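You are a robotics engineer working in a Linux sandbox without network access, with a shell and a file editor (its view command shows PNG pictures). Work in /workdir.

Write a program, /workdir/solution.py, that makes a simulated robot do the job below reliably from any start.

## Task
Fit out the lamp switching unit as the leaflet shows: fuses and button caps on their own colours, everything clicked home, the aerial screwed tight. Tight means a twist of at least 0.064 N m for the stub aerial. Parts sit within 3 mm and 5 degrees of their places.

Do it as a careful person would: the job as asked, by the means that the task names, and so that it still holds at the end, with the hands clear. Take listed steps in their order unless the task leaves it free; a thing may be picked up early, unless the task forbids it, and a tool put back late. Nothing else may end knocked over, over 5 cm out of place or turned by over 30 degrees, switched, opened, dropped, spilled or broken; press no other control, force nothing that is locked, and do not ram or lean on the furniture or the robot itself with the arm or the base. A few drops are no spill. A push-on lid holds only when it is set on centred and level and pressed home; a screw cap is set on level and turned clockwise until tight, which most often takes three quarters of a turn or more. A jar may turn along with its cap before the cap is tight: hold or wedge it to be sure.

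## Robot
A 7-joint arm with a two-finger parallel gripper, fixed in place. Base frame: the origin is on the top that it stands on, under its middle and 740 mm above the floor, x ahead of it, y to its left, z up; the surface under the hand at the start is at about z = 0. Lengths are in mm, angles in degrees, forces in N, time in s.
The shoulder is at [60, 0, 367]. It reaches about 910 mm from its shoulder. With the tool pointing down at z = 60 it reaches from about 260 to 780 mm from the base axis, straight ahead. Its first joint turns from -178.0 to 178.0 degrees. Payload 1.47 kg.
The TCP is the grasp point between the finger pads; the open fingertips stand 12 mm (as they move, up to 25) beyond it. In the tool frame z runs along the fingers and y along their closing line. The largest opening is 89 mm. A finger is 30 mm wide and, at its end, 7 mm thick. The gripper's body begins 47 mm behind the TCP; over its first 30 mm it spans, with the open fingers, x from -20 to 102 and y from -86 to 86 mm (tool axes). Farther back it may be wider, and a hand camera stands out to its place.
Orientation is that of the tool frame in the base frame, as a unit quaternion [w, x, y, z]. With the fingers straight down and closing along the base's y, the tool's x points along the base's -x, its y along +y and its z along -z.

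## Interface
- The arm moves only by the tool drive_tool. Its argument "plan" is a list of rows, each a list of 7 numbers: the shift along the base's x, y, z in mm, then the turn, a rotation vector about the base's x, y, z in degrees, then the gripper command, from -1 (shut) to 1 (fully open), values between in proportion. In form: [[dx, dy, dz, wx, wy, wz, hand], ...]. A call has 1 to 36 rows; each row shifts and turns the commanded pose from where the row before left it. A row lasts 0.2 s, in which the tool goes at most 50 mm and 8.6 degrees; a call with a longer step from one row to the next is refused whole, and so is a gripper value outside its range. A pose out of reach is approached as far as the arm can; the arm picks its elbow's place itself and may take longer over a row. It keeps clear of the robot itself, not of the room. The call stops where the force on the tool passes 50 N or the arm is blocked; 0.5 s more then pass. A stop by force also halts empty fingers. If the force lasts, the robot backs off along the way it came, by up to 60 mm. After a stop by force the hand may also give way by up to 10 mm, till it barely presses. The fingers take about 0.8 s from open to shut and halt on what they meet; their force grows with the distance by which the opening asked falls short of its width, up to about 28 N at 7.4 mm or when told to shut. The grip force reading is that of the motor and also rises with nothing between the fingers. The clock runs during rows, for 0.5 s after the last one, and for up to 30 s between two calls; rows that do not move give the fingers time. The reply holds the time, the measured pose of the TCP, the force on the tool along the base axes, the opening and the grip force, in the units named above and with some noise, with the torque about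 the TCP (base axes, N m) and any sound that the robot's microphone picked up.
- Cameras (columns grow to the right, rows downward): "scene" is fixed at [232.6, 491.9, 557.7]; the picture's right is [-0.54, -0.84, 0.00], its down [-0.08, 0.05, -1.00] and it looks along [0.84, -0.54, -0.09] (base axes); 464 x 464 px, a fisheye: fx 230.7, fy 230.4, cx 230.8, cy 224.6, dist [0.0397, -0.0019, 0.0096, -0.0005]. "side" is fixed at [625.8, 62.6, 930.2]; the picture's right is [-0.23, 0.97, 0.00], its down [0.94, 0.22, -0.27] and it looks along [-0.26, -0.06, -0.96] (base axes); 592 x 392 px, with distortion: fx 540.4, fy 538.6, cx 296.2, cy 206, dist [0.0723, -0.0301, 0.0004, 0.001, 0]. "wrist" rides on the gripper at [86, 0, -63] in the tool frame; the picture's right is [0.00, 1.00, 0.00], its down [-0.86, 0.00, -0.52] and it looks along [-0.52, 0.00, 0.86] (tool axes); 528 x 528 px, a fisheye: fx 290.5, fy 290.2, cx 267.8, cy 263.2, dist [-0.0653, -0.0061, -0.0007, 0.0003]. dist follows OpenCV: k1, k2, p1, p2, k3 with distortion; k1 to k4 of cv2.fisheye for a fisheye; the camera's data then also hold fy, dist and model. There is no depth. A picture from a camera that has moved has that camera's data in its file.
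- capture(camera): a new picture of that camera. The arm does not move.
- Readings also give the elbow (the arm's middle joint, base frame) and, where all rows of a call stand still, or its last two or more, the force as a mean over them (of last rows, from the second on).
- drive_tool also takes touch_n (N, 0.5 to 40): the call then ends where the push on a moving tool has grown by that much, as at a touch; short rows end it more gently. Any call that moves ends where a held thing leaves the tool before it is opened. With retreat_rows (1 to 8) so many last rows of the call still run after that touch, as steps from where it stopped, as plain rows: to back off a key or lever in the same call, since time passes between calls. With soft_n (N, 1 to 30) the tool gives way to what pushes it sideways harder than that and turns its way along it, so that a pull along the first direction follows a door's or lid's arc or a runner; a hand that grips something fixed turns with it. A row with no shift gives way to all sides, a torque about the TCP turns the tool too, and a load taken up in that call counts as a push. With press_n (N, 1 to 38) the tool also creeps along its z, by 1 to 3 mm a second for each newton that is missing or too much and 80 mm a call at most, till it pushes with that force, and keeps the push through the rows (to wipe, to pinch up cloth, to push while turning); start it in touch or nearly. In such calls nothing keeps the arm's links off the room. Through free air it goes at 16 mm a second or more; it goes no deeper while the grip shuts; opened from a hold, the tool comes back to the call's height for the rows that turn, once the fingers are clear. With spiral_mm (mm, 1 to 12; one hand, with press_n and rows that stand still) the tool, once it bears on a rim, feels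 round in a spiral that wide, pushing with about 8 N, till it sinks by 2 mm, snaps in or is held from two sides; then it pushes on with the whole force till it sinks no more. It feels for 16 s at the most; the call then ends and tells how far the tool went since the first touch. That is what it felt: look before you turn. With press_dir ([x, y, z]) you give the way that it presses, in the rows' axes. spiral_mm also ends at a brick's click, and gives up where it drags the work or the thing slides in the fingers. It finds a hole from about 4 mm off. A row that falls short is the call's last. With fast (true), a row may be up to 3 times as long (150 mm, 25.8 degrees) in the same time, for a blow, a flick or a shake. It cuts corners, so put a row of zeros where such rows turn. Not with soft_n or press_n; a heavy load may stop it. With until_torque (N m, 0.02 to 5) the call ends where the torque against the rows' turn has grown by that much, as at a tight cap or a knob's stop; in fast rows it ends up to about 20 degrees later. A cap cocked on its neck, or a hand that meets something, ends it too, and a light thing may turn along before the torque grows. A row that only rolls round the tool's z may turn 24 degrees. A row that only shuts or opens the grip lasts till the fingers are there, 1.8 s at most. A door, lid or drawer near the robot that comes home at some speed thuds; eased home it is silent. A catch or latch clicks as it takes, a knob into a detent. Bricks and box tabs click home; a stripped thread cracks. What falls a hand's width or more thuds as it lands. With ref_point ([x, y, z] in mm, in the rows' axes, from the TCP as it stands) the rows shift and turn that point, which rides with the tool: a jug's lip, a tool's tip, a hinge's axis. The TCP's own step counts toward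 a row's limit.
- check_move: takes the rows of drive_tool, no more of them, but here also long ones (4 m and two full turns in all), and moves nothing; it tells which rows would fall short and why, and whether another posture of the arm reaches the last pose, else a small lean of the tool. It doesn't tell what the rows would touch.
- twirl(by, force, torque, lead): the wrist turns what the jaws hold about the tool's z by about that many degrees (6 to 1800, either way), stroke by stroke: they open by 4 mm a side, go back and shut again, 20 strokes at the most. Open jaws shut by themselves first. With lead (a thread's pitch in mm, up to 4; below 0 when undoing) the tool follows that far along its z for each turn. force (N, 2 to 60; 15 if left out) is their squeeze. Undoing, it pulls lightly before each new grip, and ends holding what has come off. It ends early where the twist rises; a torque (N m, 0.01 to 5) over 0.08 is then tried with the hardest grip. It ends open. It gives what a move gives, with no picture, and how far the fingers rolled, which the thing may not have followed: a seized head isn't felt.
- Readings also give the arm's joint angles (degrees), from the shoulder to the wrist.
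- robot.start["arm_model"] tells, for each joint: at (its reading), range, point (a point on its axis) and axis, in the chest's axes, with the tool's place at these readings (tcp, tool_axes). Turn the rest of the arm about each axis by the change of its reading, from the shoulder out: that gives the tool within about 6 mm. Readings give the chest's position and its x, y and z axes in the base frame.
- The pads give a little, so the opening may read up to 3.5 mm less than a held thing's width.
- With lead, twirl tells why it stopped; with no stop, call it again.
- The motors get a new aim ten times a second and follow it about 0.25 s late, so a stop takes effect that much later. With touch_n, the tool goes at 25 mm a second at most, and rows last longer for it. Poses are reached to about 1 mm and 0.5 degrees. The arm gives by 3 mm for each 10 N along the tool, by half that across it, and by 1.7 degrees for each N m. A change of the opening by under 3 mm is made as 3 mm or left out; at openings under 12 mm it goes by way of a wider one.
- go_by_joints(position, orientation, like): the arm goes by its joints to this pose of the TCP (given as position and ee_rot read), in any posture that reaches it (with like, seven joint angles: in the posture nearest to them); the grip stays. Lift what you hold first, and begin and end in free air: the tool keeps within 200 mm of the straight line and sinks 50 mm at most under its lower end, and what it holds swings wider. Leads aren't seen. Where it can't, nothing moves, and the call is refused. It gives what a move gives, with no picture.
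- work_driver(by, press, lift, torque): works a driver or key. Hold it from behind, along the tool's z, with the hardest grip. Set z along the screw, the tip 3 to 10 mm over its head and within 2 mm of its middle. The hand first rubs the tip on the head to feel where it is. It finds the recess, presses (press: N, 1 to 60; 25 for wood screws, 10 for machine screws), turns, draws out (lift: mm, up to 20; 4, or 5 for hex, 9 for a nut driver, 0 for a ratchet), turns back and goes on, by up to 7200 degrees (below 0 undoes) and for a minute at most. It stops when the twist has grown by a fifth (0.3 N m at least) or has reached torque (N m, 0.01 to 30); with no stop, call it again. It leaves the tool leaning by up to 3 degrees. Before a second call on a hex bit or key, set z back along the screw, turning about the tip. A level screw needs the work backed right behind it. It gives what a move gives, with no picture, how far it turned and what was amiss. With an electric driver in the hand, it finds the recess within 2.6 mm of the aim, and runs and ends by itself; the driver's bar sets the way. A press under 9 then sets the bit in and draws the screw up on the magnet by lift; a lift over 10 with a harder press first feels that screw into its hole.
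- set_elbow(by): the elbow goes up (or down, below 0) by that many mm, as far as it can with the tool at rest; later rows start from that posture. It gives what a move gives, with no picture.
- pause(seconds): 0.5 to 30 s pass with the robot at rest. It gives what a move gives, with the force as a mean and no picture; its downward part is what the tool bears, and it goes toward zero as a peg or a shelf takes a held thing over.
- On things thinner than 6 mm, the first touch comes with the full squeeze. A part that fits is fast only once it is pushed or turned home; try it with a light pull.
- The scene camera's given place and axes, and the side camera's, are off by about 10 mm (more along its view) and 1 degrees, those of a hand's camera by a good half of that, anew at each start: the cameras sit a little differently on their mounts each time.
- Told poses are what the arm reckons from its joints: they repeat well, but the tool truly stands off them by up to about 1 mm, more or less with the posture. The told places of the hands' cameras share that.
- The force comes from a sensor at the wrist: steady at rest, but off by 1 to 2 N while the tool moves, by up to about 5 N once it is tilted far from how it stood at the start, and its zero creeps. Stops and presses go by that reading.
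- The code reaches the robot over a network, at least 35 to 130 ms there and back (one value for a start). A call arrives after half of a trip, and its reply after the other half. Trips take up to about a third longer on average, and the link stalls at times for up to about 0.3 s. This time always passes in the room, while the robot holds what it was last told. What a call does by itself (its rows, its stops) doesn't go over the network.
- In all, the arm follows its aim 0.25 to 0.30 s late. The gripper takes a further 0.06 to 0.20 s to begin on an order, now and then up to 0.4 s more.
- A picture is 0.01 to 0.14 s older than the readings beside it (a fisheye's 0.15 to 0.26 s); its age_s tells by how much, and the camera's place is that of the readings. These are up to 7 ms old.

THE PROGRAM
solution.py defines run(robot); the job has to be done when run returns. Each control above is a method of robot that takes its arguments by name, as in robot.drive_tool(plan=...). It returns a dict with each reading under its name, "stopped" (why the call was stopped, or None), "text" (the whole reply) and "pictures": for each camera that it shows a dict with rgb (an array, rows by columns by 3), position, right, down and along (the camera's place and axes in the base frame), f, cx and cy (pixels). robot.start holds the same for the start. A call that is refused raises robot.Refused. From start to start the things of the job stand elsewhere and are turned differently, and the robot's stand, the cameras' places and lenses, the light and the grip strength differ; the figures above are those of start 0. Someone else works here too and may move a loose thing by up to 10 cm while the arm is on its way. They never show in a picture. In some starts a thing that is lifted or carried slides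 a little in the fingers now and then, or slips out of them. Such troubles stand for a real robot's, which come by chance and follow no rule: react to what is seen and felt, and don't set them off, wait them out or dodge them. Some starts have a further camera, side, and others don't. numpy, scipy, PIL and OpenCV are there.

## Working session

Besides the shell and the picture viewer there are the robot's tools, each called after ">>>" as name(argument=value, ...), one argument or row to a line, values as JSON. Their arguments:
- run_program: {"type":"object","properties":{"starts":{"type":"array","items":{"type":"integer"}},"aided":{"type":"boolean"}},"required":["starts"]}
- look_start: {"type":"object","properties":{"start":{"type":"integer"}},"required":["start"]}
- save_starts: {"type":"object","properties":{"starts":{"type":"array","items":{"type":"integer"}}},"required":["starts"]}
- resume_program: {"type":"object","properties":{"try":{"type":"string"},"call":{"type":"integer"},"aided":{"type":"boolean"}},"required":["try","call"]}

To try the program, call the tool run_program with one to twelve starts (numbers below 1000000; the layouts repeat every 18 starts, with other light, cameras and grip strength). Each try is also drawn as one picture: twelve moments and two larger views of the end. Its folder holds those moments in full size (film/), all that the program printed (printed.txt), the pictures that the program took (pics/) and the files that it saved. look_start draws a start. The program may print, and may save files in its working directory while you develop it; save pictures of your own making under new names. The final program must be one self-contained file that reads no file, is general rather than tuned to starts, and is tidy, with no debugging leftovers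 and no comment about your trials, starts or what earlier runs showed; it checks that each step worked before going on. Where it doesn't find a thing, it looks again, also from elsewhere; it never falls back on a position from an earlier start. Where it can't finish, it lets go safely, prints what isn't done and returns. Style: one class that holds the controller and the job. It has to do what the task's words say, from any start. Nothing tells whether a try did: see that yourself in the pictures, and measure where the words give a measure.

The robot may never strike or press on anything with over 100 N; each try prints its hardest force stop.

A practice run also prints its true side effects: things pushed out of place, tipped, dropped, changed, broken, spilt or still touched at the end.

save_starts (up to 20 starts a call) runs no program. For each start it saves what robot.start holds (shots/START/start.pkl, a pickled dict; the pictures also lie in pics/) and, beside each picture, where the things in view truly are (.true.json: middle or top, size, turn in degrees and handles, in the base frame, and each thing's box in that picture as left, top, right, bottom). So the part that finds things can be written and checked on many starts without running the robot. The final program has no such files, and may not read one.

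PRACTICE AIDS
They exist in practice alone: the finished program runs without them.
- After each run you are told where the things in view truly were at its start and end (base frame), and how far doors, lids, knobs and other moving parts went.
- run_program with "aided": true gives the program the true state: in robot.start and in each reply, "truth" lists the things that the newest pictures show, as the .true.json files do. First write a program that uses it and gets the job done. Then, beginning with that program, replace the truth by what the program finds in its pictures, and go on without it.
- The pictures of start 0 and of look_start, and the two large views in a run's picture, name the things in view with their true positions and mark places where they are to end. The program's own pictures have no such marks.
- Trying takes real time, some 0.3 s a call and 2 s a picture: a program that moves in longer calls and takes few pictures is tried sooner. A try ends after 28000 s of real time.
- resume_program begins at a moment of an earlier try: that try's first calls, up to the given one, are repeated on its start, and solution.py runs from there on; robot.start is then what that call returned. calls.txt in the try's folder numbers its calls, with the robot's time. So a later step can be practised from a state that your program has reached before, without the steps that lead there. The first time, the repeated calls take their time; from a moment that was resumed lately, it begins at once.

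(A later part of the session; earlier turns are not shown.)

```bash
cd /workdir; grep -v "^      pic.* unit True" runs/028_start0/printed.txt | cut -c1-260 | awk '!/blue cap|blucap/' | head -150
```

```text
#11 t17/23 survey 6 unit [ 315.8 -141.7   46.9] leaflet [647.8 113.  -57.4]
#19 t35/44 study (('purple', 'red', 'yellow'), ('blue', 'white', 'orange')) mount [-0.08, -2.41, -9.62, -0.09, -0.01, -0.0] unit [ 313.  -136.7   -0.1    0.    -0.    47.5] leaflet [649.8 114.8 -56.7]
      blurel[ 559.5 -146.5   10.5] up[0. 1. 0.] m0.40 s0.86 | racrac[ 644.7 -249.2    6.5] up[0. 0. 1.] m0.37 s0.41 | blurel[238.4 -36.2  10.5] up[-0.  1.  0.] m0.37 s0.95 | blurel[304.6 127.5  10.5] up[0. 1. 0.] m0.39 s0.84 | braaer[ 502.3 -254.1    6. ] up[ 
      pic10 stock: blurel[ 559.  -147.4   10.5] up[-0.  1. -0.] m0.51 s0.86 | purfus[ 509.1 -110.4    2.5] up[-0.  1.  0.] m0.47 s0.75 | braaer[ 501.4 -254.5    6. ] up[ 0.   1.  -0.1] m0.41 s0.96 | yelfus[504.  -33.8   2.5] up[-0.  1. -0.] m0.33 s0.70
#22 t43/51 FOUND purfus[ 509.1 -110.4    2.5] up[-0.  1.  0.] m0.47 s0.75  [('purple fuse', [510.0, -110.0, 3.0], -44.0, 90)]
#26 t51/58 pick pic11 purfus[ 510.3 -109.8    2.5] up[-0.  1.  0.] m0.47 s0.83 direct [ 496. -125.   26.] h47 t59 gap31 q [ -46.   32.    1.  131.   80.   60. -161.]
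      gap 18.7 hold-planned [-0. -0.  0.] [-0.7  0.  -0.4]
      inhand sup0.57 shift [0.3 0.7] False mid [ 263.2 -202.4   33.2] [('purple fuse', [263.0, -202.0, 34.0], -132.0, 0)]
#41 t77/84 insert purple fuse [ 281. -218.   48.] h-43 t-31 lean [-0.   0.5] short 0 q [-43.  28.  -1. 132.  -1.  50.  -1.]
      push 0.9:0.0 1.8:-0.1 3.1:0.0 3.8:-0.1 5.1:0.2 6.2:0.0 side [-0.2 -0.2] F [0.2 0.1]
      push 1.6:0.3 2.4:0.2 3.4:0.3 4.5:0.2 5.7:0.3 6.7:0.0 side [-0.3  0.3] F [-0.1 -0.5]
   #77 drive_tool heard: snap
      push 1.1:-0.1 2.2:-0.3 3.0:1.2 3.5:1.8 4.0:2.9 4.6:4.1 4.9:4.9 5.6:7.8 6.6:8.1 6.8:8.7 7.5:11.8 7.9:13.9 10.4:6.9 11.3:6.9 11.8:8.7 12.0:11.4 12.0:15.1 side [-0. -1.] F [0.4 1.9]
#90 t138/152 gauge pic14 purple fuse rise 0.2 fast True ['0.97*0.86', '0.97*0.86', '0.43*0.81', '0.30*0.59', '0.28*0.59', '0.18*0.20'] [('purple fuse', [264.0, -203.0, 18.0], -132.0, 0)]
      pic15 stock: blurel[ 556.2 -149.9   10.5] up[-0.  1.  0.] m0.45 s0.62 | redrad[ 666.3 -146.8    6. ] up[0. 0. 1.] m0.36 s0.79 | braaer[ 503.8 -253.7    6. ] up[ 0.   1.  -0.1] m0.44 s0.84 | redfus[ 564.5 -231.6    2.5] up[0. 1. 0.] m0.51 s0.78
#93 t142/157 FOUND redfus[ 564.5 -231.6    2.5] up[0. 1. 0.] m0.51 s0.78  [('red fuse', [564.0, -232.0, 3.0], 79.0, 90)]
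#96 t146/161 pick pic16 redfus[ 563.4 -232.3    2.5] up[0. 1. 0.] m0.51 s0.78 CARRY [ 563. -232.   26.] h-11 t0 gap31 q [-26.  37.   2. 108.  -3.  36. -12.]
      gap 19.1 hold-planned [-0.   0.2 -0. ] [ 0.   0.  -0.2]
#115 t181/192 put down redfus[ 400.  -280.     2.6] up[-0.  1.  0.] m1.00 s0.00
      pic18 stock: braaer[ 501.3 -253.7    6. ] up[ 0.   1.  -0.1] m0.61 s0.74 | redfus[ 399.7 -280.4    2.5] up[-0.  1.  0.] m0.54 s0.82
#119 t186/198 FOUND redfus[ 399.7 -280.4    2.5] up[-0.  1.  0.] m0.54 s0.82  [('red fuse', [401.0, -281.0, 3.0], -31.0, 90)]
#123 t193/207 pick pic19 redfus[ 400.6 -282.2    2.5] up[-0.  1.  0.] m0.54 s0.66 direct [ 390. -300.   26.] h59 t59 gap31 q [ -68.   49.    0.   98.   43.   82. -154.]
      gap 18.7 hold-planned [-0.  -0.2  0. ] [ 0.4  0.  -0.3]
      inhand sup0.62 shift [ 0.  -1.4] False mid [ 303.4 -160.5   33. ] [('red fuse', [303.0, -160.0, 31.0], -132.0, 2)]
#139 t220/235 insert red fuse [ 320. -176.   49.] h-43 t-31 lean [0.  0.5] short 0 q [-35.  28.  -1. 132.   5.  50.   2.]
   #155 drive_tool heard: snap
      push 0.8:0.3 1.6:1.5 2.3:2.8 3.1:3.7 3.4:5.9 3.7:7.9 4.8:8.0 5.0:8.6 5.3:10.6 6.3:13.4 6.6:14.3 9.9:7.0 10.2:8.3 10.7:11.4 10.8:14.4 side [-0.3 -0.9] F [ 0.4 -0.2]
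#168 t255/281 gauge pic22 red fuse rise 0.4 fast True ['1.00*0.78', '1.00*0.78', '1.00*0.78', '0.33*0.69', '0.21*0.49', '0.15*0.34'] [('red fuse', [303.0, -161.0, 17.0], -132.0, 1)]
      pic23 stock: yelfus[503.8 -33.3   2.5] up[ 0.  1. -0.] m0.34 s0.87
#172 t261/287 FOUND yelfus[503.8 -33.3   2.5] up[ 0.  1. -0.] m0.34 s0.87  [('yellow fuse', [504.0, -34.0, 3.0], 89.0, 90)]
#176 t266/293 pick pic24 yelfus[504.  -34.4   2.5] up[0. 1. 0.] m0.34 s0.90 CARRY [512. -35.  26.] h-0 t0 gap31 q [ -4.  23.  -0. 132.   0.  24.  -4.]
      gap 18.7 hold-planned [-0.  -0.2  0. ] [-0.2 -0.  -0.1]
#193 t299/322 put down yelfus[ 400.  -280.     2.6] up[-0.  1. -0.] m1.00 s0.00
      pic26 stock: braaer[ 501.1 -253.5    6. ] up[ 0.   1.  -0.1] m0.62 s0.74 | yelfus[ 398.7 -280.8    2.5] up[-0.  1. -0.] m0.59 s0.77
#197 t304/327 FOUND yelfus[ 398.7 -280.8    2.5] up[-0.  1. -0.] m0.59 s0.77  [('yellow fuse', [400.0, -281.0, 3.0], -30.0, 90)]
#201 t311/334 pick pic27 yelfus[ 399.7 -282.2    2.5] up[-0.  1.  0.] m0.59 s0.68 direct [ 389. -301.   26.] h60 t59 gap31 q [ -68.   49.    0.   97.   43.   82. -154.]
      gap 18.7 hold-planned [-0.   0.1 -0. ] [-0.9  0.  -0.2]
      inhand sup0.80 shift [ 0.9 -1. ] False mid [ 342.3 -117.6   33.8] [('yellow fuse', [342.0, -118.0, 33.0], -132.0, 0)]
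#218 t339/363 insert yellow fuse [ 360. -134.   48.] h-43 t-31 lean [0.  0.5] short 0 q [-26.  30.  -2. 129.  10.  52.   6.]
   #234 drive_tool heard: snap
      push 0.8:1.1 1.0:2.3 1.9:2.8 2.6:4.3 2.8:4.8 3.1:7.3 4.0:6.9 4.7:9.6 5.0:10.6 5.5:12.7 5.7:13.7 9.5:7.0 9.7:8.6 10.0:11.5 10.2:14.6 side [ 0.2 -0.4] F [-0.1  0.4]
#244 t371/415 gauge pic30 yellow fuse rise 0.5 fast True ['0.86*0.49', '0.86*0.49', '0.87*0.49', '0.40*0.33', '0.39*0.33', '0.39*0.33'] [('yellow fuse', [342.0, -118.0, 17.0], -132.0, 2)]
      gap 19.6 hold-planned [-0.   0.1  0. ] [-0.1  0.  -0.2]
      inhand sup0.25 shift [ 0.6 -0.4] True mid [ 290.8 -227.7   32.4] [('blue button cap', [290.0, -228.0, 32.0], -21.0, 0)]
#269 t409/461 follow unit [ 312.9 -136.9   47.4]
      gap 19.6 hold-planned [-0.   0.3  0. ] [ 0.  -0.  -0.1]
      inhand sup0.22 shift [ 0.7 -0.9] True mid [ 290.  -227.3   31.8] [('blue button cap', [290.0, -228.0, 32.0], -10.0, 0)]
#301 t464/537 follow unit [ 313.  -137.    47.4]
      gap 19.6 hold-planned [-0.  -0.1  0. ] [0.1 0.  0. ]
      inhand sup0.20 shift [ 0.6 -0.6] True mid [ 290.  -226.2   31.5] [('blue button cap', [290.0, -227.0, 31.0], -14.0, 0)]
#330 t516/609 follow unit [ 313.1 -136.6   47.4]
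      gap 19.6 hold-planned [-0.  0.  0.] [ 0.1 -0.   0.7]
      inhand sup0.26 shift [ 0.5 -0.6] True mid [ 289.6 -227.4   31.3] [('blue button cap', [290.0, -228.0, 31.0], -30.0, 0)]
#363 t577/691 follow unit [ 312.9 -136.9   47.5]
      gap 19.6 hold-planned [ 0.   0.1 -0. ] [0.5 0.  0.3]
      inhand sup0.25 shift [ 0.5 -0.7] True mid [ 290.  -227.7   32.6] [('blue button cap', [290.0, -228.0, 33.0], -59.0, 0)]
#396 t636/760 follow unit [ 313.1 -136.8   47.4]
      gap 20.0 hold-planned [0.  0.3 0. ] [-0.5  0.  -0. ]
      inhand sup0.23 shift [ 0.9 -0.7] True mid [ 289.7 -227.2   31.6] [('blue button cap', [290.0, -227.0, 32.0], -73.0, 0)]
#429 t696/839 follow unit [ 314.  -136.5   47.6]
      gap 19.6 hold-planned [-0.  -0.3 -0. ] [-0.   0.  -0.9]
      inhand sup0.20 shift [ 0.3 -0.6] True mid [ 289.9 -226.9   31.5] [('blue button cap', [290.0, -227.0, 31.0], -68.0, 0)]
#461 t752/910 follow unit [ 314.1 -135.5   47.6]
      gap 20.0 hold-planned [-0.   0.4 -0. ] [ 1.1 -0.   0.1]
      inhand sup0.25 shift [ 0.8 -0.6] True mid [ 290.  -228.    31.6] [('blue button cap', [290.0, -228.0, 32.0], -94.0, 0)]
#491 t808/987 follow unit [ 313.9 -135.    47.9]
      pic79 stock: 
      pic80 stock: blurel[304.7 128.2  10.5] up[0. 1. 0.] m0.42 s0.62 | blurel[239.3 -34.2  10.5] up[-0.  1. -0.] m0.44 s0.89 | whicap[220.7  72.7   6.5] up[ 0. -0.  1.] m0.62 s0.32
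#508 t847/1031 FOUND whicap[220.7  72.7   6.5] up[ 0. -0.  1.] m0.62 s0.32  [('white button cap', [220.0, 73.0, 7.0], -3.0, 0)]
#511 t854/1038 pick pic81 whicap[221.   72.9   6.5] up[ 0. -0.  1.] m0.62 s0.46 direct [226.  76.  29.] h33 t-15 gap32 q [ 25.  -6.   1. 172.  -3.  30.  -3.]
      gap 19.6 hold-planned [-0.   0.3 -0. ] [ 0.8  0.  -0.7]
      inhand sup0.38 shift [-0.2  0.8] False mid [ 328.5 -185.8   32.1] [('white button cap', [328.0, -185.0, 31.0], -68.0, 1)]
#527 t879/1060 insert white cap [ 334. -189.   49.] h-33 t-15 lean [-0.   0.3] short 0 q [-34.  21.  -0. 143.  -1.  31.  -2.]
   #540 drive_tool heard: snap
      push 1.1:1.3 1.4:1.8 3.3:0.4 4.2:0.3 5.3:0.3 5.5:2.8 5.6:5.8 5.7:8.1 6.6:8.6 6.6:11.2 6.7:13.7 side [ 1.3 -1.5] F [0.  2.2]
#550 t908/1110 gauge pic84 white cap rise 0.9 fast True ['0.51*0.84', '0.54*0.84', '0.54*0.84', '0.19*0.65'] [('white button cap', [330.0, -185.0, 21.0], -67.0, 0)]
      pic85 stock: blurel[307.4 124.1  10.5] up[ 0.  1. -0.] m0.45 s0.52 | oracap[247.6 200.2   6.5] up[ 0. -0.  1.] m0.50 s0.52
#553 t913/1115 FOUND oracap[247.6 200.2   6.5] up[ 0. -0.  1.] m0.50 s0.52  [('orange button cap', [248.0, 200.0, 7.0], -37.0, 0)]
#557 t920/1124 pick pic86 oracap[248.  200.3   6.5] up[ 0. -0.  1.] m0.50 s0.60 direct [248. 200.  29.] h41 t0 gap32 q [ 45.   1.   2. 168.  -0.  10.   6.]
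      gap 19.6 hold-planned [ 0.  0. -0.] [0.4 0.  0.6]
   #570 POSTURE [  9.1  -1.1   1.9 159.5  -0.2  16.9   2.2] [23.9, -1.0, -13.1, 159.4, -0.8, 16.9, 2.7]
      inhand sup0.29 shift [-0.7  1. ] True mid [ 369.  -141.9   32.3] [('orange button cap', [369.0, -142.0, 32.0], -100.0, 0)]
orange cap: it has shifted in the fingers
#577 t949/1159 follow unit [ 313.5 -137.    47.4]
#584 t970/1187 put down oracap[ 330.  -350.     6.5] up[-0.  0.  1.] m1.00 s0.00
#591 t978/1197 FOUND oracap[ 329.9 -350.4    6.5] up[-0.  0.  1.] m0.50 s0.70  [('orange button cap', [329.0, -350.0, 7.0], -107.0, 0)]
#594 t985/1205 pick pic93 oracap[ 329.4 -349.9    6.5] up[-0.  0.  1.] m0.50 s0.73 direct [ 329. -350.   29.] h-24 t0 gap32 q [-51.  22.  -1. 134.   1.  24. -30.]
      gap 19.6 hold-planned [-0.   0.1 -0. ] [ 0.1  0.  -0.2]
      inhand sup0.36 shift [-0.9  0.5] False mid [ 368.6 -142.7   31.9] [('orange button cap', [369.0, -143.0, 32.0], -106.0, 0)]
#608 t1007/1227 insert orange cap [ 369. -142.   48.] h-22 t-0 lean [-0.  0.] short 0 q [-24.  18.  -1. 154.  -0.   8.  -2.]
   #622 drive_tool heard: snap
      push 0.1:-0.1 1.7:-0.1 2.4:0.7 3.4:-0.1 4.6:0.1 5.8:0.1 5.9:2.5 6.0:5.4 6.0:7.6 6.9:9.4 6.9:11.1 6.9:13.5 side [0.7 0.4] F [-0.9  2.8]
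#632 t1036/1284 gauge pic96 orange cap rise -1.6 fast True ['0.57*0.93', '0.32*0.84', '0.32*0.83', '0.32*0.83'] [('orange button cap', [369.0, -142.0, 21.0], -102.0, 0)]
      pic97 stock: blurel[304.9 127.7  10.5] up[0. 1. 0.] m0.47 s0.82
#635 t1041/1290 FOUND blurel[304.9 127.7  10.5] up[0. 1. 0.] m0.47 s0.82  [('relay', [305.0, 128.0, 11.0], 77.0, 90)]
#639 t1050/1303 pick pic98 blurel[305.6 128.9  10.5] up[0. 1. 0.] m0.47 s0.77 direct [327. 124.  29.] h168 t53 gap40 q [ -17.   42.   27.  114.    2.   77. -156.]
      gap 27.9 hold-planned [-0.  -0.3  0. ] [-0.2  0.  -0.4]
      inhand sup0.45 shift [0.6 0.1] False mid [ 233.4 -176.    38.5] [('relay', [233.0, -175.0, 38.0], -133.0, 1)]
#656 t1079/1335 insert blue relay [ 246. -188.   55.] h-43 t-37 lean [0.  0.6] short 0 q [-43.  26.  -2. 137.  -0.  54.  -1.]
      push 0.7:-0.1 1.6:1.1 2.1:2.1 2.2:5.9 2.3:6.5 3.3:6.1 3.6:8.2 side [ 1.  -1.9] F [ 0.9 -1.9]
      push 0.9:1.0 1.0:3.8 1.1:6.6 1.2:9.9 side [ 0.1 -0.2] F [-0.   0.9]
   #702 drive_tool heard: snap
      push 0.0:0.1 0.5:1.5 1.5:3.1 2.4:5.1 2.7:6.7 3.3:9.6 3.4:10.0 4.1:11.0 4.5:12.3 5.1:14.8 5.4:16.0 8.0:10.6 8.1:13.6 side [ 0.9 -0.2] F [1.5 0.9]
#711 t1146/1456 gauge pic101 blue relay rise 0.1 fast True ['0.82*0.63', '0.78*0.64', '0.74*0.64', '0.27*0.45', '0.22*0.37'] [('relay', [233.0, -176.0, 26.0], -133.0, 0)]
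      pic102 stock: blurel[ 559.7 -147.    10.5] up[ 0.  1. -0.] m0.53 s0.94 | redrad[ 664.7 -148.8    6. ] up[ 0. -0.  1.] m0.51 s1.00 | braaer[ 501.8 -254.     6. ] up[ 0.   1.  -0.1] m0.39 s0.93
#715 t1153/1464 FOUND blurel[ 559.7 -147.    10.5] up[ 0.  1. -0.] m0.53 s0.94  [('relay', [560.0, -147.0, 11.0], -13.0, 90)]
#719 t1161/1474 pick pic103 blurel[ 560.  -145.6   10.5] up[0. 1. 0.] m0.53 s0.75 direct [ 555. -167.   29.] h77 t53 gap40 q [ -42.   52.    2.   89.   45.   76. -144.]
      gap 27.9 hold-planned [ 0.  0. -0.] [-0.  -0.   0.5]
      inhand sup0.46 shift [0.3 1.1] False mid [ 272.  -132.7   39.4] [('relay', [272.0, -132.0, 40.0], -133.0, 0)]
#736 t1190/1506 insert blue relay [ 286. -145.   56.] h-43 t-37 lean [0.  0.6] short 0 q [-34.  26.  -1. 136.   6.  55.   2.]
   #753 drive_tool heard: snap
      push 1.3:0.0 2.5:0.1 2.5:-0.1 3.3:2.3 4.3:3.9 4.6:5.7 4.7:6.3 5.2:9.7 6.2:10.7 6.6:12.0 6.7:12.9 7.2:14.9 10.3:10.3 10.5:13.2 side [ 0.1 -1.8] F [ 0.7 -1.2]
#761 t1220/1560 gauge pic106 blue relay rise -0.1 fast True ['0.89*0.82', '0.87*0.82', '0.29*0.64', '0.26*0.60', '0.26*0.56'] [('relay', [273.0, -133.0, 26.0], -133.0, 0)]
      pic107 stock: blurel[237.4 -35.2  10.5] up[-0.  1.  0.] m0.36 s0.78
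#764 t1224/1565 FOUND blurel[237.4 -35.2  10.5] up[-0.  1.  0.] m0.36 s0.78  [('relay', [238.0, -36.0, 11.0], -134.0, 90)]
#767 t1229/1572 pick pic108 blurel[238.  -35.3  10.5] up[-0.  1.  0.] m0.36 s0.84 CARRY [245. -42.  31.] h-44 t-12 gap40 q [-15.  -8.  -1. 174.  12.  25.  15.]
      gap 27.9 hold-planned [-0.   0.4 -0. ] [-0.5 -0.  -0.2]
#786 t1265/1617 put down blurel[ 330.  -350.    10.5] up[0. 1. 0.] m1.00 s0.00
#789 t1268/1622 FOUND blurel[ 329.3 -349.5   10.5] up[-0.  1.  0.] m0.43 s0.87  [('relay', [330.0, -350.0, 11.0], 180.0, 90)]
#794 t1278/1632 pick pic111 blurel[ 329.4 -349.1   10.5] up[-0.  1.  0.] m0.43 s0.82 direct [ 330. -327.   29.] h-90 t53 gap40 q [ -9.  46.  -2. 145.  72. -55.  14.]
      gap 27.9 hold-planned [0. 0. 0.] [ 0.4 -0.   0.2]
      inhand sup0.38 shift [ 0.2 -0.9] False mid [310.7 -89.9  39.3] [('relay', [310.0, -89.0, 39.0], -132.0, 0)]
#813 t1308/1665 insert blue relay [ 324. -102.   56.] h-43 t-37 lean [0.  0.6] short 0 q [-27.  27.  -1. 134.  11.  56.   6.]
   #829 drive_tool heard: snap
      push 1.0:-0.1 1.8:0.8 2.0:2.6 2.9:3.9 3.1:6.0 3.6:8.7 3.7:9.7 4.6:10.3 4.9:11.7 5.7:14.1 6.0:15.2 8.7:10.0 9.1:11.6 9.2:15.6 side [ 0.5 -1.6] F [ 0.1 -1.7]
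#839 t1340/1723 gauge pic114 blue relay rise -0.3 fast True ['0.90*0.63', '0.87*0.63', '0.32*0.49', '0.33*0.49', '0.24*0.40'] [('relay', [312.0, -90.0, 26.0], -133.0, 0)]
      pic115 stock: redrad[ 665.6 -148.1    6. ] up[0. 0. 1.] m0.39 s0.84
#843 t1346/1729 FOUND redrad[ 665.6 -148.1    6. ] up[0. 0. 1.] m0.39 s0.84  [('radio board', [665.0, -149.0, 6.0], -42.0, 0)]
#846 t1352/1737 pick pic116 redrad[ 664.7 -148.9    6. ] up[0. 0. 1.] m0.39 s0.93 direct [ 656. -141.   29.] h-41 t30 gap45 q [-15.  37.   1. 112. -76.  14.  99.]
      gap 40.0 hold-planned [-0.  -0.2  0. ] [ 0.1  0.  -0.3]
   #860 REFUSED go_by_joints it found no way there; nothing moved
   #862 REFUSED go_by_joints it found no way there; nothing moved
   #864 REFUSED go_by_joints it found no way there; nothing moved
   #866 REFUSED go_by_joints it found no way there; nothing moved
   #867 REFUSED go_by_joints it found no way there; nothing moved
   #868 REFUSED go_by_joints it found no way there; nothing moved
   #870 REFUSED go_by_joints it found no way there; nothing moved
   #871 POSTURE [-23.8 -67.   -2.6  97.2 -52.3  30.6  55.5] [76.3, -48.3, 19.8, 98.3, -142.1, 105.8, 47.4]
   #872 REFUSED go_by_joints it found no way there; nothing moved
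   #873 REFUSED go_by_joints it found no way there; nothing moved
   #877 REFUSED go_by_joints it found no way there; nothing moved
   #879 REFUSED go_by_joints it found no way there; nothing moved
   #881 REFUSED go_by_joints it found no way there; nothing moved
   #883 REFUSED go_by_joints it found no way there; nothing moved
   #885 REFUSED go_by_joints it found no way there; nothing moved
   #886 REFUSED go_by_joints it found no way there; nothing moved
   #887 REFUSED go_by_joints it found no way there; nothing moved
red radio: the arm has no clear way to it
#890 t1402/1798 follow unit [ 312.  -136.7   47.5]
   #891 REFUSED go_by_joints it found no way there; nothing moved
```

```bash
cd /workdir && cat src/c_edges.py src/d_find.py
```

```text
# ---------------------------------------------------------------- the fisheye on the wrist

def camera_pose(picture):
    axes = np.array([picture['right'], picture['down'], picture['along']], float).T
    return pose(Rotation.from_matrix(axes).as_matrix(), picture['position'])


def make_view(picture, tool, gap, mount):
    """A picture with its lens, the pose of the hand and the corrected pose of the camera."""
    angles = np.linspace(0, 1.3, 600)
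    told = camera_pose(picture)
    return Record(raw=np.asarray(picture['rgb'], np.float32), told=told, camera=told @ mount,
                  focal=np.array([picture['f'], picture['fy']]), angles=angles,
                  centre=np.array([picture['cx'], picture['cy']]),
                  lens=np.append(np.asarray(picture['dist'])[::-1], 1),
                  hand=Record(form=hand_shape(round(gap, 1)), frame=tool), load=[])


def bent(view, angles):
    return angles * np.polyval(view.lens, angles * angles)


def project(view, points):
    local = (points - view.camera[:3, 3]) @ view.camera[:3, :3]
    radius = np.hypot(local[..., 0], local[..., 1]) + 1e-9
    angles = np.minimum(np.arctan2(radius, local[..., 2]), view.angles[-1])
    return local[..., :2] * (bent(view, angles) / radius)[..., None] * view.focal + view.centre


def rays_through(view, pixels):
    flat = (pixels - view.centre) / view.focal
    angles = np.interp(length(flat), bent(view, view.angles), view.angles)[..., None]
    local = np.concatenate([unit_length(flat) * np.sin(angles), np.cos(angles)], -1)
    return local @ view.camera[:3, :3].T


def on_plane(view, pixels, height):
    rays, eye = rays_through(view, pixels), view.camera[:3, 3]
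    return eye + rays * (height - eye[2]) / np.minimum(rays[..., 2:], -1e-3)


def in_frame(view, pixels, border=0):
    size = np.array(view.rgb.shape[1::-1])
    return (((pixels >= border) & (pixels <= size - 1 - border)).all(-1)
            & (length(pixels - view.centre) < 0.52 * size[0] - border))


# ---------------------------------------------------------------- fitting outlines

def outline(view, thing, scene):
    """Points on a thing's visible edges, their normals in the picture and their contrast."""
    form, frame, eye = thing.form, thing.frame, view.camera[:3, 3]
    starts, ends, left, right, owner = form.edges
    front = form.normals @ carry(inverse(frame), eye) > form.levels
    shade = 0.5 + 0.5 * (form.normals @ frame[2, :3]).clip(0)
    crease = front[left] & front[right] & (abs(shade[left] - shade[right]) > 0.3)
    chosen = np.flatnonzero(((front[left] != front[right]) | crease)
                            & (form.materials[owner] != OTHER))
    starts, ends = carry(frame, starts), carry(frame, ends)
    spans = length(project(view, starts[chosen]) - project(view, ends[chosen]))
    counts = np.clip(np.round(spans / 2.5), 1, 30).astype(int)
    edge, spans = np.repeat(chosen, counts), np.repeat(spans, counts)
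    share = np.concatenate([(np.arange(n) + 0.5) / n for n in counts])
    runs, crease, own = (ends - starts)[edge], crease[edge], form.materials[owner[edge]]
    inner, outer = np.where(front[left], [left, right], [right, left])[:, edge]
    points = starts[edge] + share[:, None] * runs
    sights, ranges, pixels = unit_length(points - eye), length(points - eye), project(view, points)

    outward = unit_length(np.cross(sights, runs))
    widths = [((points - carry(frame, form.centres[face])) * outward).sum(1) / ranges * view.focal[0]
              for face in (inner, outer)]
    outward *= np.sign(widths[0])[:, None]
    probes = np.vstack([sights + outward * step / view.focal[0] for step in (-2, -0.3, 0.3, 2.2)])
    met, seen = (column.reshape(4, -1) for column in cast(scene, eye, probes))
    contrast = (PALETTE[seen[2]] * np.where(crease, shade[outer], 0.8)[:, None]
                - PALETTE[own] * shade[inner, None]) @ (np.eye(3) - 0.2)
    good = ((seen[0] == own) & (seen[1] == own) & (seen[2] == seen[3]) & (seen[2] != OTHER)
            & (met[1:3].min(0) > ranges - 4) & (length(contrast) > 18)
            & ((seen[2] == own) == crease) & (~crease | (np.abs(widths).min(0) > 1.5))
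            & ((spans < 12) | (abs(share - 0.5) < 0.5 - 2 / spans.clip(1)))
            & (spans > 0.5) & in_frame(view, pixels, 6))
    normals = unit_length(project(view, points + 1e-3 * runs) - pixels)[:, ::-1] * [1, -1]
    normals *= np.sign((normals * (project(view, points + outward / 10) - pixels)).sum(1))[:, None]
    return Record(points=points[good], pixels=pixels[good], normals=normals[good],
                  contrast=unit_length(contrast[good]), owner=owner[edge][good])


def edge_offsets(view, line, reach):
    """How far, in pixels, the picture's edges lie outside an outline, and how plain they are."""
    steps = np.arange(-reach - 4, reach + 4.01, 0.25)
    places = line.pixels[:, None] + steps[:, None] * line.normals[:, None]
    along = line.normals[:, None, ::-1] * [1, -1]
    profile = np.mean([cv2.remap(view.rgb, (places + side * along).astype(np.float32), None,
                                 cv2.INTER_LINEAR) for side in (-1, 0, 1)], 0) / 255
    rise = ((profile[:, 8:] - profile[:, :-8]) @ (np.eye(3) - 0.2) * line.contrast[:, None]).sum(2)
    liking = np.exp(-0.5 * (steps[4:-4] / (1.2 * reach)) ** 2) * (abs(steps[4:-4]) <= reach)
    best, rows = (rise * liking).argmax(1) + 4, np.arange(len(rise))
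    light = profile[rows[:, None], best[:, None] + np.arange(-9, 10)] ** 2.2
    inner, outer = light[:, :2].mean(1), light[:, -2:].mean(1)
    mixed = ((light.mean(1) - inner) * (outer - inner)).sum(1) / (length(outer - inner) ** 2 + 1e-9)
    fine = (0.5 - mixed) * 19 / 4
    return steps[best] + fine.clip(-2, 2), np.clip(rise[rows, best - 4] / 0.08, 0, 1) * (abs(fine) < 1.3)


def edge_terms(view, thing, scene, reach):
    """An outline with its offsets and their change, per mm, as its points move in the room."""
    line = outline(view, thing, scene)
    line.offsets, line.weights = (edge_offsets(view, line, reach) if len(line.points)
                                  else np.zeros((2, 0)))
    line.slopes = np.stack([((project(view, line.points + 0.01 * axis) - line.pixels)
                             * line.normals).sum(1) / 0.01 for axis in np.eye(3)], 1)
    return line


def levers(line, frame):
    """Change of the offsets with a shift and turn of the outline along a frame's own axes."""
    turns = np.radians(np.cross(line.points - frame[:3, 3], line.slopes))
    return np.hstack([line.slopes @ frame[:3, :3], turns @ frame[:3, :3]])


def joined(lines):
    return (np.concatenate([line.offsets for line in lines]),
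            np.concatenate([line.weights for line in lines]))


def robust_step(slopes, offsets, weights, drift, spread, reach):
    """The step that best meets the offsets, stray ones aside, and the spread of the unknowns."""
    step = np.zeros(len(spread))
    for _ in range(8):
        misses = (offsets - slopes @ step) / max(0.3, reach / 5)
        trust = weights / (1 + misses ** 2) / (0.6 * max(1, reach / 3)) ** 2
        normal = slopes.T @ (slopes * trust[:, None]) + np.diag(1 / np.square(spread))
        step = np.linalg.solve(normal, slopes.T @ (trust * offsets) - drift / np.square(spread))
    return step


def refine(views, thing, others, spread, reaches, axes=np.eye(3)):
    """Fit a thing's frame to its outlines; gives the share of them that the pictures bear out.

    spread limits the three shifts and three turns along the given axes, about the thing's middle.
    """
    drift, support = np.zeros(6), 0.0
    for reach in reaches:
        lines = [edge_terms(view, thing, [thing, view.hand] + view.load + others, reach)
                 for view in views]
        offsets, weights = joined(lines)
        if len(offsets) < 8:
            return 0.0
        pivot = pose(axes, middle_of(thing))
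        slopes = np.vstack([levers(line, pivot) for line in lines])
        step = robust_step(slopes, offsets, weights, drift, spread, reach)
        thing.frame, drift = pivot @ twist(step) @ inverse(pivot) @ thing.frame, drift + step
        support = np.mean(weights * (abs(offsets - slopes @ step) < 1))
    return support


def middle_of(thing):
    corners = thing.form.corners
    return carry(thing.frame, (corners.min(0) + corners.max(0)) / 2)


def calibrate(views, unit, mount, reaches):
    """Fit the camera's mount together with the unit, allowing for the arm's small errors."""
    spread = np.concatenate([[6, 6, 6, 0.7, 0.7, 0.7], [20, 20, 0.5, 0.1, 0.1, 10]]
                            + [[0.4, 0.4, 0.4, 0.06, 0.06, 0.06]] * len(views))
    drift = np.zeros(len(spread))
    for reach in reaches:
        lines = [edge_terms(view, unit, [unit, view.hand], reach) for view in views]
        slopes = []
        for index, (view, line) in enumerate(zip(views, lines)):
            rows = np.zeros((len(line.points), len(views) + 2, 6))
            rows[:, 0], rows[:, 1] = -levers(line, view.camera), levers(line, unit.frame)
            rows[:, index + 2] = levers(line, view.hand.frame)
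            slopes.append(rows.reshape(-1, len(spread)))
        step = robust_step(np.vstack(slopes), *joined(lines), drift, spread, reach)
        mount, unit.frame = mount @ twist(step[:6]), unit.frame @ twist(step[6:12])
        drift[:12] += step[:12]
        for view in views:
            view.camera = view.told @ mount
    return mount


# ---------------------------------------------------------------- finding things by colour

KINDS = ([('fuse', colour) for colour in FUSE_COLOURS] + [('cap', colour) for colour in CAP_COLOURS]
         + [('relay', 'blue'), ('radio', 'red'), ('aerial', 'brass'), ('rack', 'rack')])
RESTS = dict(fuse=[spin(X, 90), spin(Y, 90), spin(X, 180)],
             cap=[np.eye(3), spin(X, 90), spin(X, 180)],
             relay=[spin(X, 90), np.eye(3), spin(Y, 90), spin(X, 180)],
             radio=[np.eye(3), spin(X, 180), spin(Y, 75), spin(Y, -75)],
             aerial=[spin(X, 94), np.eye(3)], rack=[np.eye(3)])


def chroma_of(rgb):
    total = rgb.sum(-1) + 15
    return ((rgb[..., 0] - rgb[..., 1]) / total,
            (rgb[..., 2] - (rgb[..., 0] + rgb[..., 1]) / 2) / total, total)


def colour_balance(pictures):
    """Gains that give the bench top, the commonest bluish colour in view, its usual hue."""
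    rgb = np.vstack([cv2.blur(np.asarray(p, np.float32), (3, 3))[::3, ::3].reshape(-1, 3)
                     for p in pictures])
    chroma, usual = np.stack(chroma_of(rgb)[:2], 1), chroma_of(PALETTE[TABLE])[:2]
    cells, index, counts = np.unique(np.round(chroma / 0.015), axis=0, return_inverse=True,
                                     return_counts=True)
    peak = np.argmax(counts * np.exp(-0.5 * (length(cells * 0.015 - usual) / 0.05) ** 2))
    near = length(chroma - chroma[index.ravel() == peak].mean(0)) < 0.025
    gains = PALETTE[TABLE] / np.median(rgb[near], 0)
    return (gains / gains.mean()).astype(np.float32)


def read_colours(view, balance):
    """Balance a view and work out how well each pixel suits each material."""
    view.rgb = view.raw * balance
    red, blue, total = chroma_of(cv2.GaussianBlur(view.rgb, (0, 0), 0.7))
    misses = []
    for _, (a, b), (c, d), scatter, _ in LOOKS.values():
        share = (((red - a) * (c - a) + (blue - b) * (d - b)) / ((c - a) ** 2 + (d - b) ** 2)).clip(0, 1)
        misses.append(((red - a - share * (c - a)) ** 2 + (blue - b - share * (d - b)) ** 2)
                      / scatter ** 2)
    bench = total[misses[TABLE] < 2]
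    level = float(np.median(bench)) if len(bench) > 3000 else 343.0
    view.rgb *= 343 / level
    light = np.log(total / level)
    view.suits = np.array([np.exp(-0.5 * (miss + ((light - light.clip(*look[4])) / 0.2) ** 2))
                           for miss, look in zip(misses, LOOKS.values())], np.float16)
    height, width = total.shape
    view.grid = np.dstack(np.meshgrid(np.arange(width), np.arange(height))).astype(float)
    view.floor = np.asarray(view.suits[TABLE], np.float32)


def forget(view, hiding):
    """Start explaining a view afresh, knowing only what hides the bench."""
    view.rays = rays_through(view, view.grid[::2, ::2].reshape(-1, 2) + 0.5)
    view.open = in_frame(view, view.grid, 2)
    view.open[int(view.centre[1] + 0.53 * view.focal[1]):] = False
    view.ground = view.floor.copy()
    explain(view, [view.hand, Record(form=STAND, frame=np.eye(4))] + hiding)


def explain(view, things):
    """Take the pixels that known things account for out of the search for new ones."""
    seen = cast(things, view.camera[:3, 3], view.rays)[1].reshape(view.grid[::2, ::2, 0].shape)
    for material in set(np.unique(seen)) - {TABLE}:
        covered = cv2.resize(cv2.dilate((seen == material).astype(np.uint8), np.ones((3, 3))),
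                             view.open.shape[::-1], interpolation=cv2.INTER_NEAREST) > 0
        if material in (FINGER, OTHER):
            view.open &= ~covered
        else:
            view.ground[covered] = np.maximum(view.ground[covered], view.suits[material][covered])


def pixels_of(view, points):
    """Row and column of the pixels that show the points, and whether the view is open there."""
    pixels = project(view, points)
    columns, rows = np.moveaxis(np.round(pixels).astype(int), -1, 0)
    where = rows.clip(0, view.open.shape[0] - 1), columns.clip(0, view.open.shape[1] - 1)
    return where, view.open[where] & in_frame(view, pixels)


def likeness(views, form, frames, thinning=1):
    """For each frame: the pixels' net vote for the shape lying so, their count, the share seen."""
    keep = np.flatnonzero(form.materials[form.owner] != OTHER)[::thinning]
    points, materials = carry(frames, form.points[keep]), form.materials[form.owner[keep]]
    outward = form.outward[keep] @ frames[:, :3, :3].swapaxes(1, 2)
    votes, count, whole = np.zeros((3, len(frames)))
    for view in views:
        sights = view.camera[:3, 3] - points
        sizes = ((outward * sights).sum(-1).clip(0) / length(sights) ** 3
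                 * form.areas[keep] * thinning * view.focal.prod())
        where, shown = pixels_of(view, points)
        odds = view.suits[(materials,) + where] - np.maximum(view.ground[where], 0.25)
        votes += (sizes * shown * odds).sum(1)
        count += (sizes * shown).sum(1)
        whole += sizes.sum(1)
    return votes, count + 1e-6, count / (whole + 1e-6)


def agreement(views, thing):
    votes, count, _ = likeness(views, thing.form, thing.frame[None], 2)
    return votes[0] / count[0]


def climb(score, frame, pivot, spread, rounds=4, axes=np.eye(3)):
    """Improve a frame by trying ever smaller shifts and turns along the given axes."""
    random = np.random.default_rng(0)
    for scale in 0.55 ** np.arange(rounds):
        steps = random.normal(size=(50, 6)) * spread * scale
        steps[0] = 0
        about = pose(axes, carry(frame, pivot))
        moves = np.tile(np.eye(4), (len(steps), 1, 1))
        moves[:, :3, :3], moves[:, :3, 3] = spin(steps[:, 3:]), steps[:, :3]
        frames = about @ moves @ inverse(about) @ frame
        scores = score(frames)
        frame = frames[scores.argmax()]
    return scores.max(), frame


def blobs(view, colour, least, most):
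    """Pixels at the middles of unexplained patches of a colour, within a range of sizes in mm2."""
    mask = (view.suits[MATERIALS.index(colour)] - view.ground > 0.35) & view.open
    _, _, stats, middles = cv2.connectedComponentsWithStats(mask.astype(np.uint8))
    places, eye = on_plane(view, middles[1:], 5), view.camera[:3, 3]
    areas = stats[1:, 4] * length(places - eye) ** 2 / view.focal.prod()
    return middles[1:][(areas > least) & (areas < most) & (stats[1:, 4] > 7)
                       & (length(places - eye) < 800) & (length(places) < 1000)]


def surround(views, place, radius):
    """The share of a ring round a place that is bench top or otherwise accounted for."""
    ring = place + radius * spin(Z * np.arange(0, 360, 10)[:, None])[:, :, 0]
    looks = [(view,) + pixels_of(view, ring) for view in views]
    return (sum(((view.ground[where] > 0.25) & shown).sum() for view, where, shown in looks)
            / max(8 * len(views), sum(shown.sum() for _, _, shown in looks)))


def views_of(views, place, most=3):
    showing = [view for view in views if pixels_of(view, place)[1]]
    return sorted(showing, key=lambda view: length(view.camera[:3, 3] - place))[:most]


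def resting(form, axes, support=0.0):
    """The frame of a shape that lies turned so on a level support, its origin over zero."""
    return pose(axes, Z * (support - (form.corners @ axes[2]).min()))


def lay(views, pixel, kind, colour, supports):
    """The best way for a part to lie so that its colour shows at a pixel of the first view."""
    form = part_shape(kind, colour)
    own = form.materials[form.owner] == MATERIALS.index(colour)
    heart = np.average(form.points[own], 0, form.areas[own])
    yaws = pose_stack(spin(Z * np.arange(0, 360, 15)[:, None]))
    found = []
    for (rank, axes), support in itertools.product(enumerate(RESTS[kind]), supports):
        frames = yaws @ resting(form, axes, support)
        hearts = carry(frames, heart[None])[:, 0]
        frames[:, :3, 3] += on_plane(views[0], pixel, hearts[0, 2]) - hearts
        first = frames[likeness(views, form, frames, 2)[0].argmax()]
        votes, frame = climb(lambda tried: likeness(views, form, tried, 2)[0], first, heart,
                             [2.5, 2.5, 0, 0, 0, 7], 3)
        found.append((votes - 0.08 * abs(votes) * (rank > 0), frame))
    votes, frame = max(found, key=lambda entry: entry[0])
    return Record(kind=kind, colour=colour, form=form, frame=frame, votes=votes, views=views)


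def pose_stack(axes):
    frames = np.tile(np.eye(4), (len(axes), 1, 1))
    frames[:, :3, :3] = axes
    return frames


def find_parts(views, kinds, supports, wanted=lambda place: True):
    """Parts in unexplained patches; where readings compete for a patch, the best one gets it."""
    guesses = []
    for kind, colour in kinds:
        sizes, radius = ((500, 6000), 90) if kind == 'rack' else ((20, 1800), 42)
        seeds = [(view, pixel, on_plane(view, pixel, 7)) for view in views
                 for pixel in blobs(view, colour, *sizes)]
        done = []
        for view, pixel, place in sorted(seeds, key=lambda s: length(s[0].camera[:3, 3] - s[2])):
            if any(length(place - other) < 18 for other in done) or not wanted(place):
                continue
            showing = [view] + [other for other in views_of(views, place) if other is not view][:2]
            if surround(showing, place, radius) > 0.6:
                done.append(place)
                guesses.append(lay(showing, pixel, kind, colour, supports(place)))
    found = []
    for guess in sorted(guesses, key=lambda guess: -guess.votes):
        votes, count, _ = likeness(guess.views, guess.form, guess.frame[None])
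        guess.match = votes[0] / count[0]
        if guess.match > 0.15 and votes[0] > max(10, 0.5 * guess.votes):
            found.append(guess)
            for view in views:
                explain(view, [guess])
    return found


def find_unit(views, form):
    """The frame at which the unit best suits the large green patches, and how well."""
    yaws = pose_stack(spin(Z * np.arange(0, 360, 12)[:, None]))
    shifts = [(x, y, 0) for x in range(-60, 61, 20) for y in range(-60, 61, 20)]
    places = [on_plane(view, pixel, BOARD) for view in views
              for pixel in blobs(view, 'green', 4000, 50000)]
    best, done = (0.0, None), []
    for place in places:
        if any(length(place - other) < 50 for other in done):
            continue
        done.append(place)
        showing = views_of(views, place)
        frames = np.vstack([pose(place=place * [1, 1, 0] + shift) @ yaws for shift in shifts])
        for first in frames[np.argsort(-likeness(showing, form, frames, 13)[0])[:3]]:
            for axes in (np.eye(3), spin(Z, 180)):
                _, frame = climb(lambda tried: likeness(showing, form, tried, 3)[0],
                                 first @ pose(axes), 0 * Z, [8, 8, 0, 0, 0, 4])
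                votes, count, seen = likeness(showing, form, frame[None])
                match = votes[0] / count[0] * min(1, seen[0] / 0.5)
                best = max(best, (match, frame), key=lambda entry: entry[0])
    return best


def find_leaflet(views):
    """The frame at which the leaflet's white margin best shows against its surroundings."""
    foot, top = np.array([0, -94, 2.0]), np.array([0, 56, 266.0])
    slope = unit_length(top - foot)
    margin = [(foot + X * x, slope) for x in np.linspace(-195, 195, 14)]
    margin += [(foot + X * x + slope * up, -np.sign(x) * X)
               for x in (-210, 210) for up in np.linspace(10, 250, 9)]
    probes = np.array([[point + inward * step for point, inward in margin] for step in (6, -12)])
    paper = [cv2.blur(view.suits[MATERIALS.index('grey')].astype(np.float32), (3, 3))
             for view in views]

    def score(frames):
        total, parts = 0, np.repeat(np.eye(3), [14, 9, 9], 0)
        for view, white in zip(views, paper):
            (inner, shown), (outer, also) = (pixels_of(view, carry(frames, p)) for p in probes)
            facing_eye = ((view.camera[:3, 3] - frames[:, :3, 3] - frames[:, :3, :3] @ foot)
                          * (frames[:, :3, :3] @ np.cross(X, slope))).sum(1) > 20
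            votes = white[inner] * (0.3 + view.floor[outer]) - 2 * view.floor[inner] - 0.3
            total = total + (votes * shown * also * facing_eye[:, None]) @ parts
        return total.sum(1) + 2 * total.min(1)

    frames = []
    for view in views:
        bench = cv2.morphologyEx((view.floor > 0.3).astype(np.uint8), cv2.MORPH_OPEN, np.ones((5, 5)))
        for contour in cv2.findContours(bench, cv2.RETR_LIST, cv2.CHAIN_APPROX_NONE)[0]:
            if len(contour) > 150:
                rim = on_plane(view, contour[::5, 0].astype(float), 0)
                for place, run in zip(rim, np.roll(rim, 4, 0) - np.roll(rim, -4, 0)):
                    frames += [pose(spin(Z, bearing(side * run)), place) @ pose(place=-foot)
                               for side in (-1, 1) if 200 < length(place) < 1100]
    if not frames:
        return 0.0, None
    firsts = np.array(frames)[np.argsort(-score(np.array(frames)))[:6]]
    return max((climb(score, first, foot, [12, 12, 0, 0, 0, 3], 5) for first in firsts),
               key=lambda entry: entry[0])


def refit_leaflet(views, leaflet):
    face = Record(form=LEAFLET_FACE, frame=leaflet.frame)
    refine(views, face, [], [10, 10, 0.01, 0.01, 0.01, 3], (10, 6, 3))
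    leaflet.frame = face.frame


def showing(view, part, others):
    """The share of a part's unhidden surface that has its own colour in a view."""
    form, eye = part.form, view.camera[:3, 3]
    sights = carry(part.frame, form.points) - eye
    sizes = -(form.outward @ part.frame[:3, :3].T * unit_length(sights)).sum(1) * form.areas
    unhidden = cast([part, view.hand] + others, eye, unit_length(sights))[0] > length(sights) - 0.1
    sizes = sizes.clip(0) * unhidden
    suits = view.suits[(form.materials[form.owner],) + pixels_of(view, eye + sights)[0]]
    return sizes @ suits / (sizes.sum() + 1)


def standing_height(view, seat, home, unit):
    """How far above its home a part shows in its socket, or None if it isn't there."""
    fit, best = FITS[seat.kind], (0.15, None)
    for rise in np.arange(0, fit.mouth - fit.home + 1, 2):
        part = Record(form=seat.form, frame=shifted(home, rise * Z))
        support = refine([view], part, [unit], [0.15, 0.15, 2, 0.5, 0.5, 0.3], (3, 2, 2))
        score = support * showing(view, part, [unit])
        if score > best[0]:
            best = score, float((part.frame - home)[2, 3])
    return best[1]
```

```bash
cd /workdir && grep -v "^      pic.* unit True" runs/028_start0/printed.txt | cut -c1-260 | awk '!/blue cap|blucap/' | sed -n '150,200p'
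```

```text
   #891 REFUSED go_by_joints it found no way there; nothing moved
   #893 REFUSED go_by_joints it found no way there; nothing moved
      inhand sup0.74 shift [ 0.8 -0.4] False mid [389.2 -89.2  25.2] [('radio board', [390.0, -89.0, 24.0], 47.0, 0)]
#898 t1412/1815 insert red radio [383. -98.  41.] h47 t30 lean [0.5 0. ] short 0 q [ -56.   39.    5.  139. -105.  -28.    6.]
      push 0.1:3.0 0.2:6.0 0.2:6.0 0.3:8.7 side [0.  0.4] F [-0.8  1.4]
      push 0.0:2.8 0.0:5.8 0.1:8.7 side [-0.1 -0.1] F [-1.2  0.3]
      push 0.0:2.7 0.1:5.1 0.1:8.3 side [-0.1  0.1] F [-1.4  3. ]
      push 0.0:2.8 0.1:5.5 0.1:8.3 side [0.  0.1] F [-2.5  1.2]
   #957 drive_tool heard: snap
      push 0.5:2.7 2.5:-0.2 3.7:-0.4 4.0:2.2 4.0:3.5 4.1:6.2 4.2:8.9 4.2:11.9 5.3:12.9 6.0:13.8 side [-0.2 -0.6] F [-3.3  0.9]
#962 t1490/1947 gauge pic120 red radio rise 0.7 fast True ['0.91*0.74', '0.91*0.74', '0.91*0.74', '0.91*0.74'] [('radio board', [390.0, -89.0, 14.0], 47.0, 0)]
      pic121 stock: braaer[ 500.4 -253.2    6. ] up[-0.   1.  -0.1] m0.49 s0.72
#966 t1497/1954 FOUND braaer[ 500.4 -253.2    6. ] up[-0.   1.  -0.1] m0.49 s0.72  [('stub aerial', [502.0, -254.0, 6.0], -106.0, 94)]
#970 t1505/1963 pick pic122 braaer[ 502.4 -254.     6. ] up[-0.   1.  -0.1] m0.49 s0.82 direct [ 501. -258.   28.] h74 t57 gap25 q [ -54.   56.    2.   82.   42.   84. -147.]
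      gap 13.2 hold-planned [ 0. -0. -0.] [-0.2 -0.   0.2]
      inhand sup0.58 shift [ 0.4 -0. ] False mid [338.6 -41.1  54.4] [('stub aerial', [338.0, -41.0, 54.0], -10.0, 1)]
#987 t1534/1993 insert brass aerial [361. -46.  51.] h-13 t-37 lean [-0.3  0.5] short 3.1 q [ -9.  31.  -1. 128.   3.  58.   1.]
      push 1.2:0.1 2.4:0.1 3.2:-0.2 4.4:0.0 6.2:-2.5 6.2:0.1 6.3:3.3 6.3:6.3 6.3:6.4 6.3:9.0 side [-0.1 -0.6] F [-1.1  0. ]
#1004 t1554/2023 gauge pic125 brass aerial rise 4.0 fast False ['0.47*0.69', '0.55*0.75', '0.57*0.75', '0.58*0.76', '0.59*0.72'] [('stub aerial', [339.0, -41.0, 44.0], -10.0, 0)]
#1009 t1560/2029 gauge pic126 brass aerial rise 4.2 fast False ['0.81*0.58', '0.83*0.58', '0.81*0.58', '0.81*0.58', '0.81*0.58'] [('stub aerial', [339.0, -41.0, 44.0], -10.0, 0)]
   #1014 twirl fingers rolled: 1100.0 | strokes: 7
   #1015 twirl fingers rolled: 309.0 | strokes: 4 | stopped: the twist at the wrist rose to the torque asked for
   #1016 twirl fingers rolled: 2.0 | strokes: 2 | stopped: the twist at the wrist rose to the torque asked for
#1019 t1683/2184 gauge pic127 brass aerial rise 1.5 fast True ['0.85*0.61', '0.85*0.60', '0.85*0.61', '0.81*0.60', '0.44*0.59'] [('stub aerial', [338.0, -42.0, 41.0], -10.0, 0)]
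      gap 20.0 hold-planned [0.  0.3 0. ] [ 0.2  0.  -0.4]
      inhand sup0.24 shift [ 0.6 -0.8] True mid [ 289.7 -227.1   32.2] [('blue button cap', [290.0, -227.0, 32.0], -121.0, 0)]
#1041 t1721/2232 follow unit [ 312.5 -135.8   47.7]
      gap 20.0 hold-planned [-0.   0.3 -0. ] [-0.9 -0.  -0.4]
      inhand sup0.26 shift [ 0.6 -0.7] True mid [ 288.5 -226.9   31.6] [('blue button cap', [289.0, -227.0, 32.0], -110.0, 0)]
#1074 t1782/2309 follow unit [ 313.1 -135.7   47.9]
      gap 20.0 hold-planned [-0.  0.  0.] [-0.1 -0.  -0.3]
      inhand sup0.22 shift [ 0.6 -0.4] True mid [ 288.7 -226.8   31.4] [('blue button cap', [288.0, -227.0, 32.0], -125.0, 0)]
#1105 t1842/2383 follow unit [ 312.5 -134.6   47.8]
      gap 20.0 hold-planned [ 0. -0. -0.] [-0.2  0.   0.1]
      inhand sup0.25 shift [ 1.7 -0.5] True mid [ 289.3 -227.5   32. ] [('blue button cap', [290.0, -228.0, 32.0], -148.0, 0)]
#1138 t1903/2455 follow unit [ 312.7 -136.1   47.8]
      gap 20.0 hold-planned [-0.  0. -0.] [-0.3 -0.   0.4]
      inhand sup0.25 shift [ 0.8 -0.8] True mid [ 289.5 -228.2   32. ] [('blue button cap', [290.0, -229.0, 32.0], -153.0, 0)]
#1171 t1964/2534 follow unit [ 313.7 -135.2   48.3]
      gap 20.0 hold-planned [-0.   0.1 -0. ] [-0.1  0.   0.1]
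      inhand sup0.22 shift [ 0.7 -0.7] True mid [ 289.  -227.7   32.3] [('blue button cap', [289.0, -228.0, 32.0], -158.0, 0)]
#1201 t2021/2607 follow unit [ 312.1 -136.7   47.5]
      gap 20.0 hold-planned [ 0.  0. -0.] [ 0.4 -0.   0. ]
      inhand sup0.25 shift [ 0.6 -1.2] True mid [ 288.7 -226.3   31.9] [('blue button cap', [289.0, -227.0, 32.0], -170.0, 0)]
#1234 t2084/2684 follow unit [ 312.  -137.    47.5]
      gap 20.0 hold-planned [-0.   0.2 -0. ] [ 0.  -0.  -0.6]
      inhand sup0.18 shift [ 0.6 -0.9] True mid [ 289.6 -227.7   32.2] [('blue button cap', [290.0, -228.0, 32.0], -176.0, 0)]
#1267 t2149/2764 follow unit [ 312.7 -136.6   47.8]
#1275 t2175/2798 END [('f', 0.2), ('f', 0.4), ('f', 0.5), ('c', None), ('c', 0.9), ('c', -1.6), ('r', 0.1), ('r', -0.1), ('r', -0.3), ('r', 0.7), ('a', 1.5)]
```

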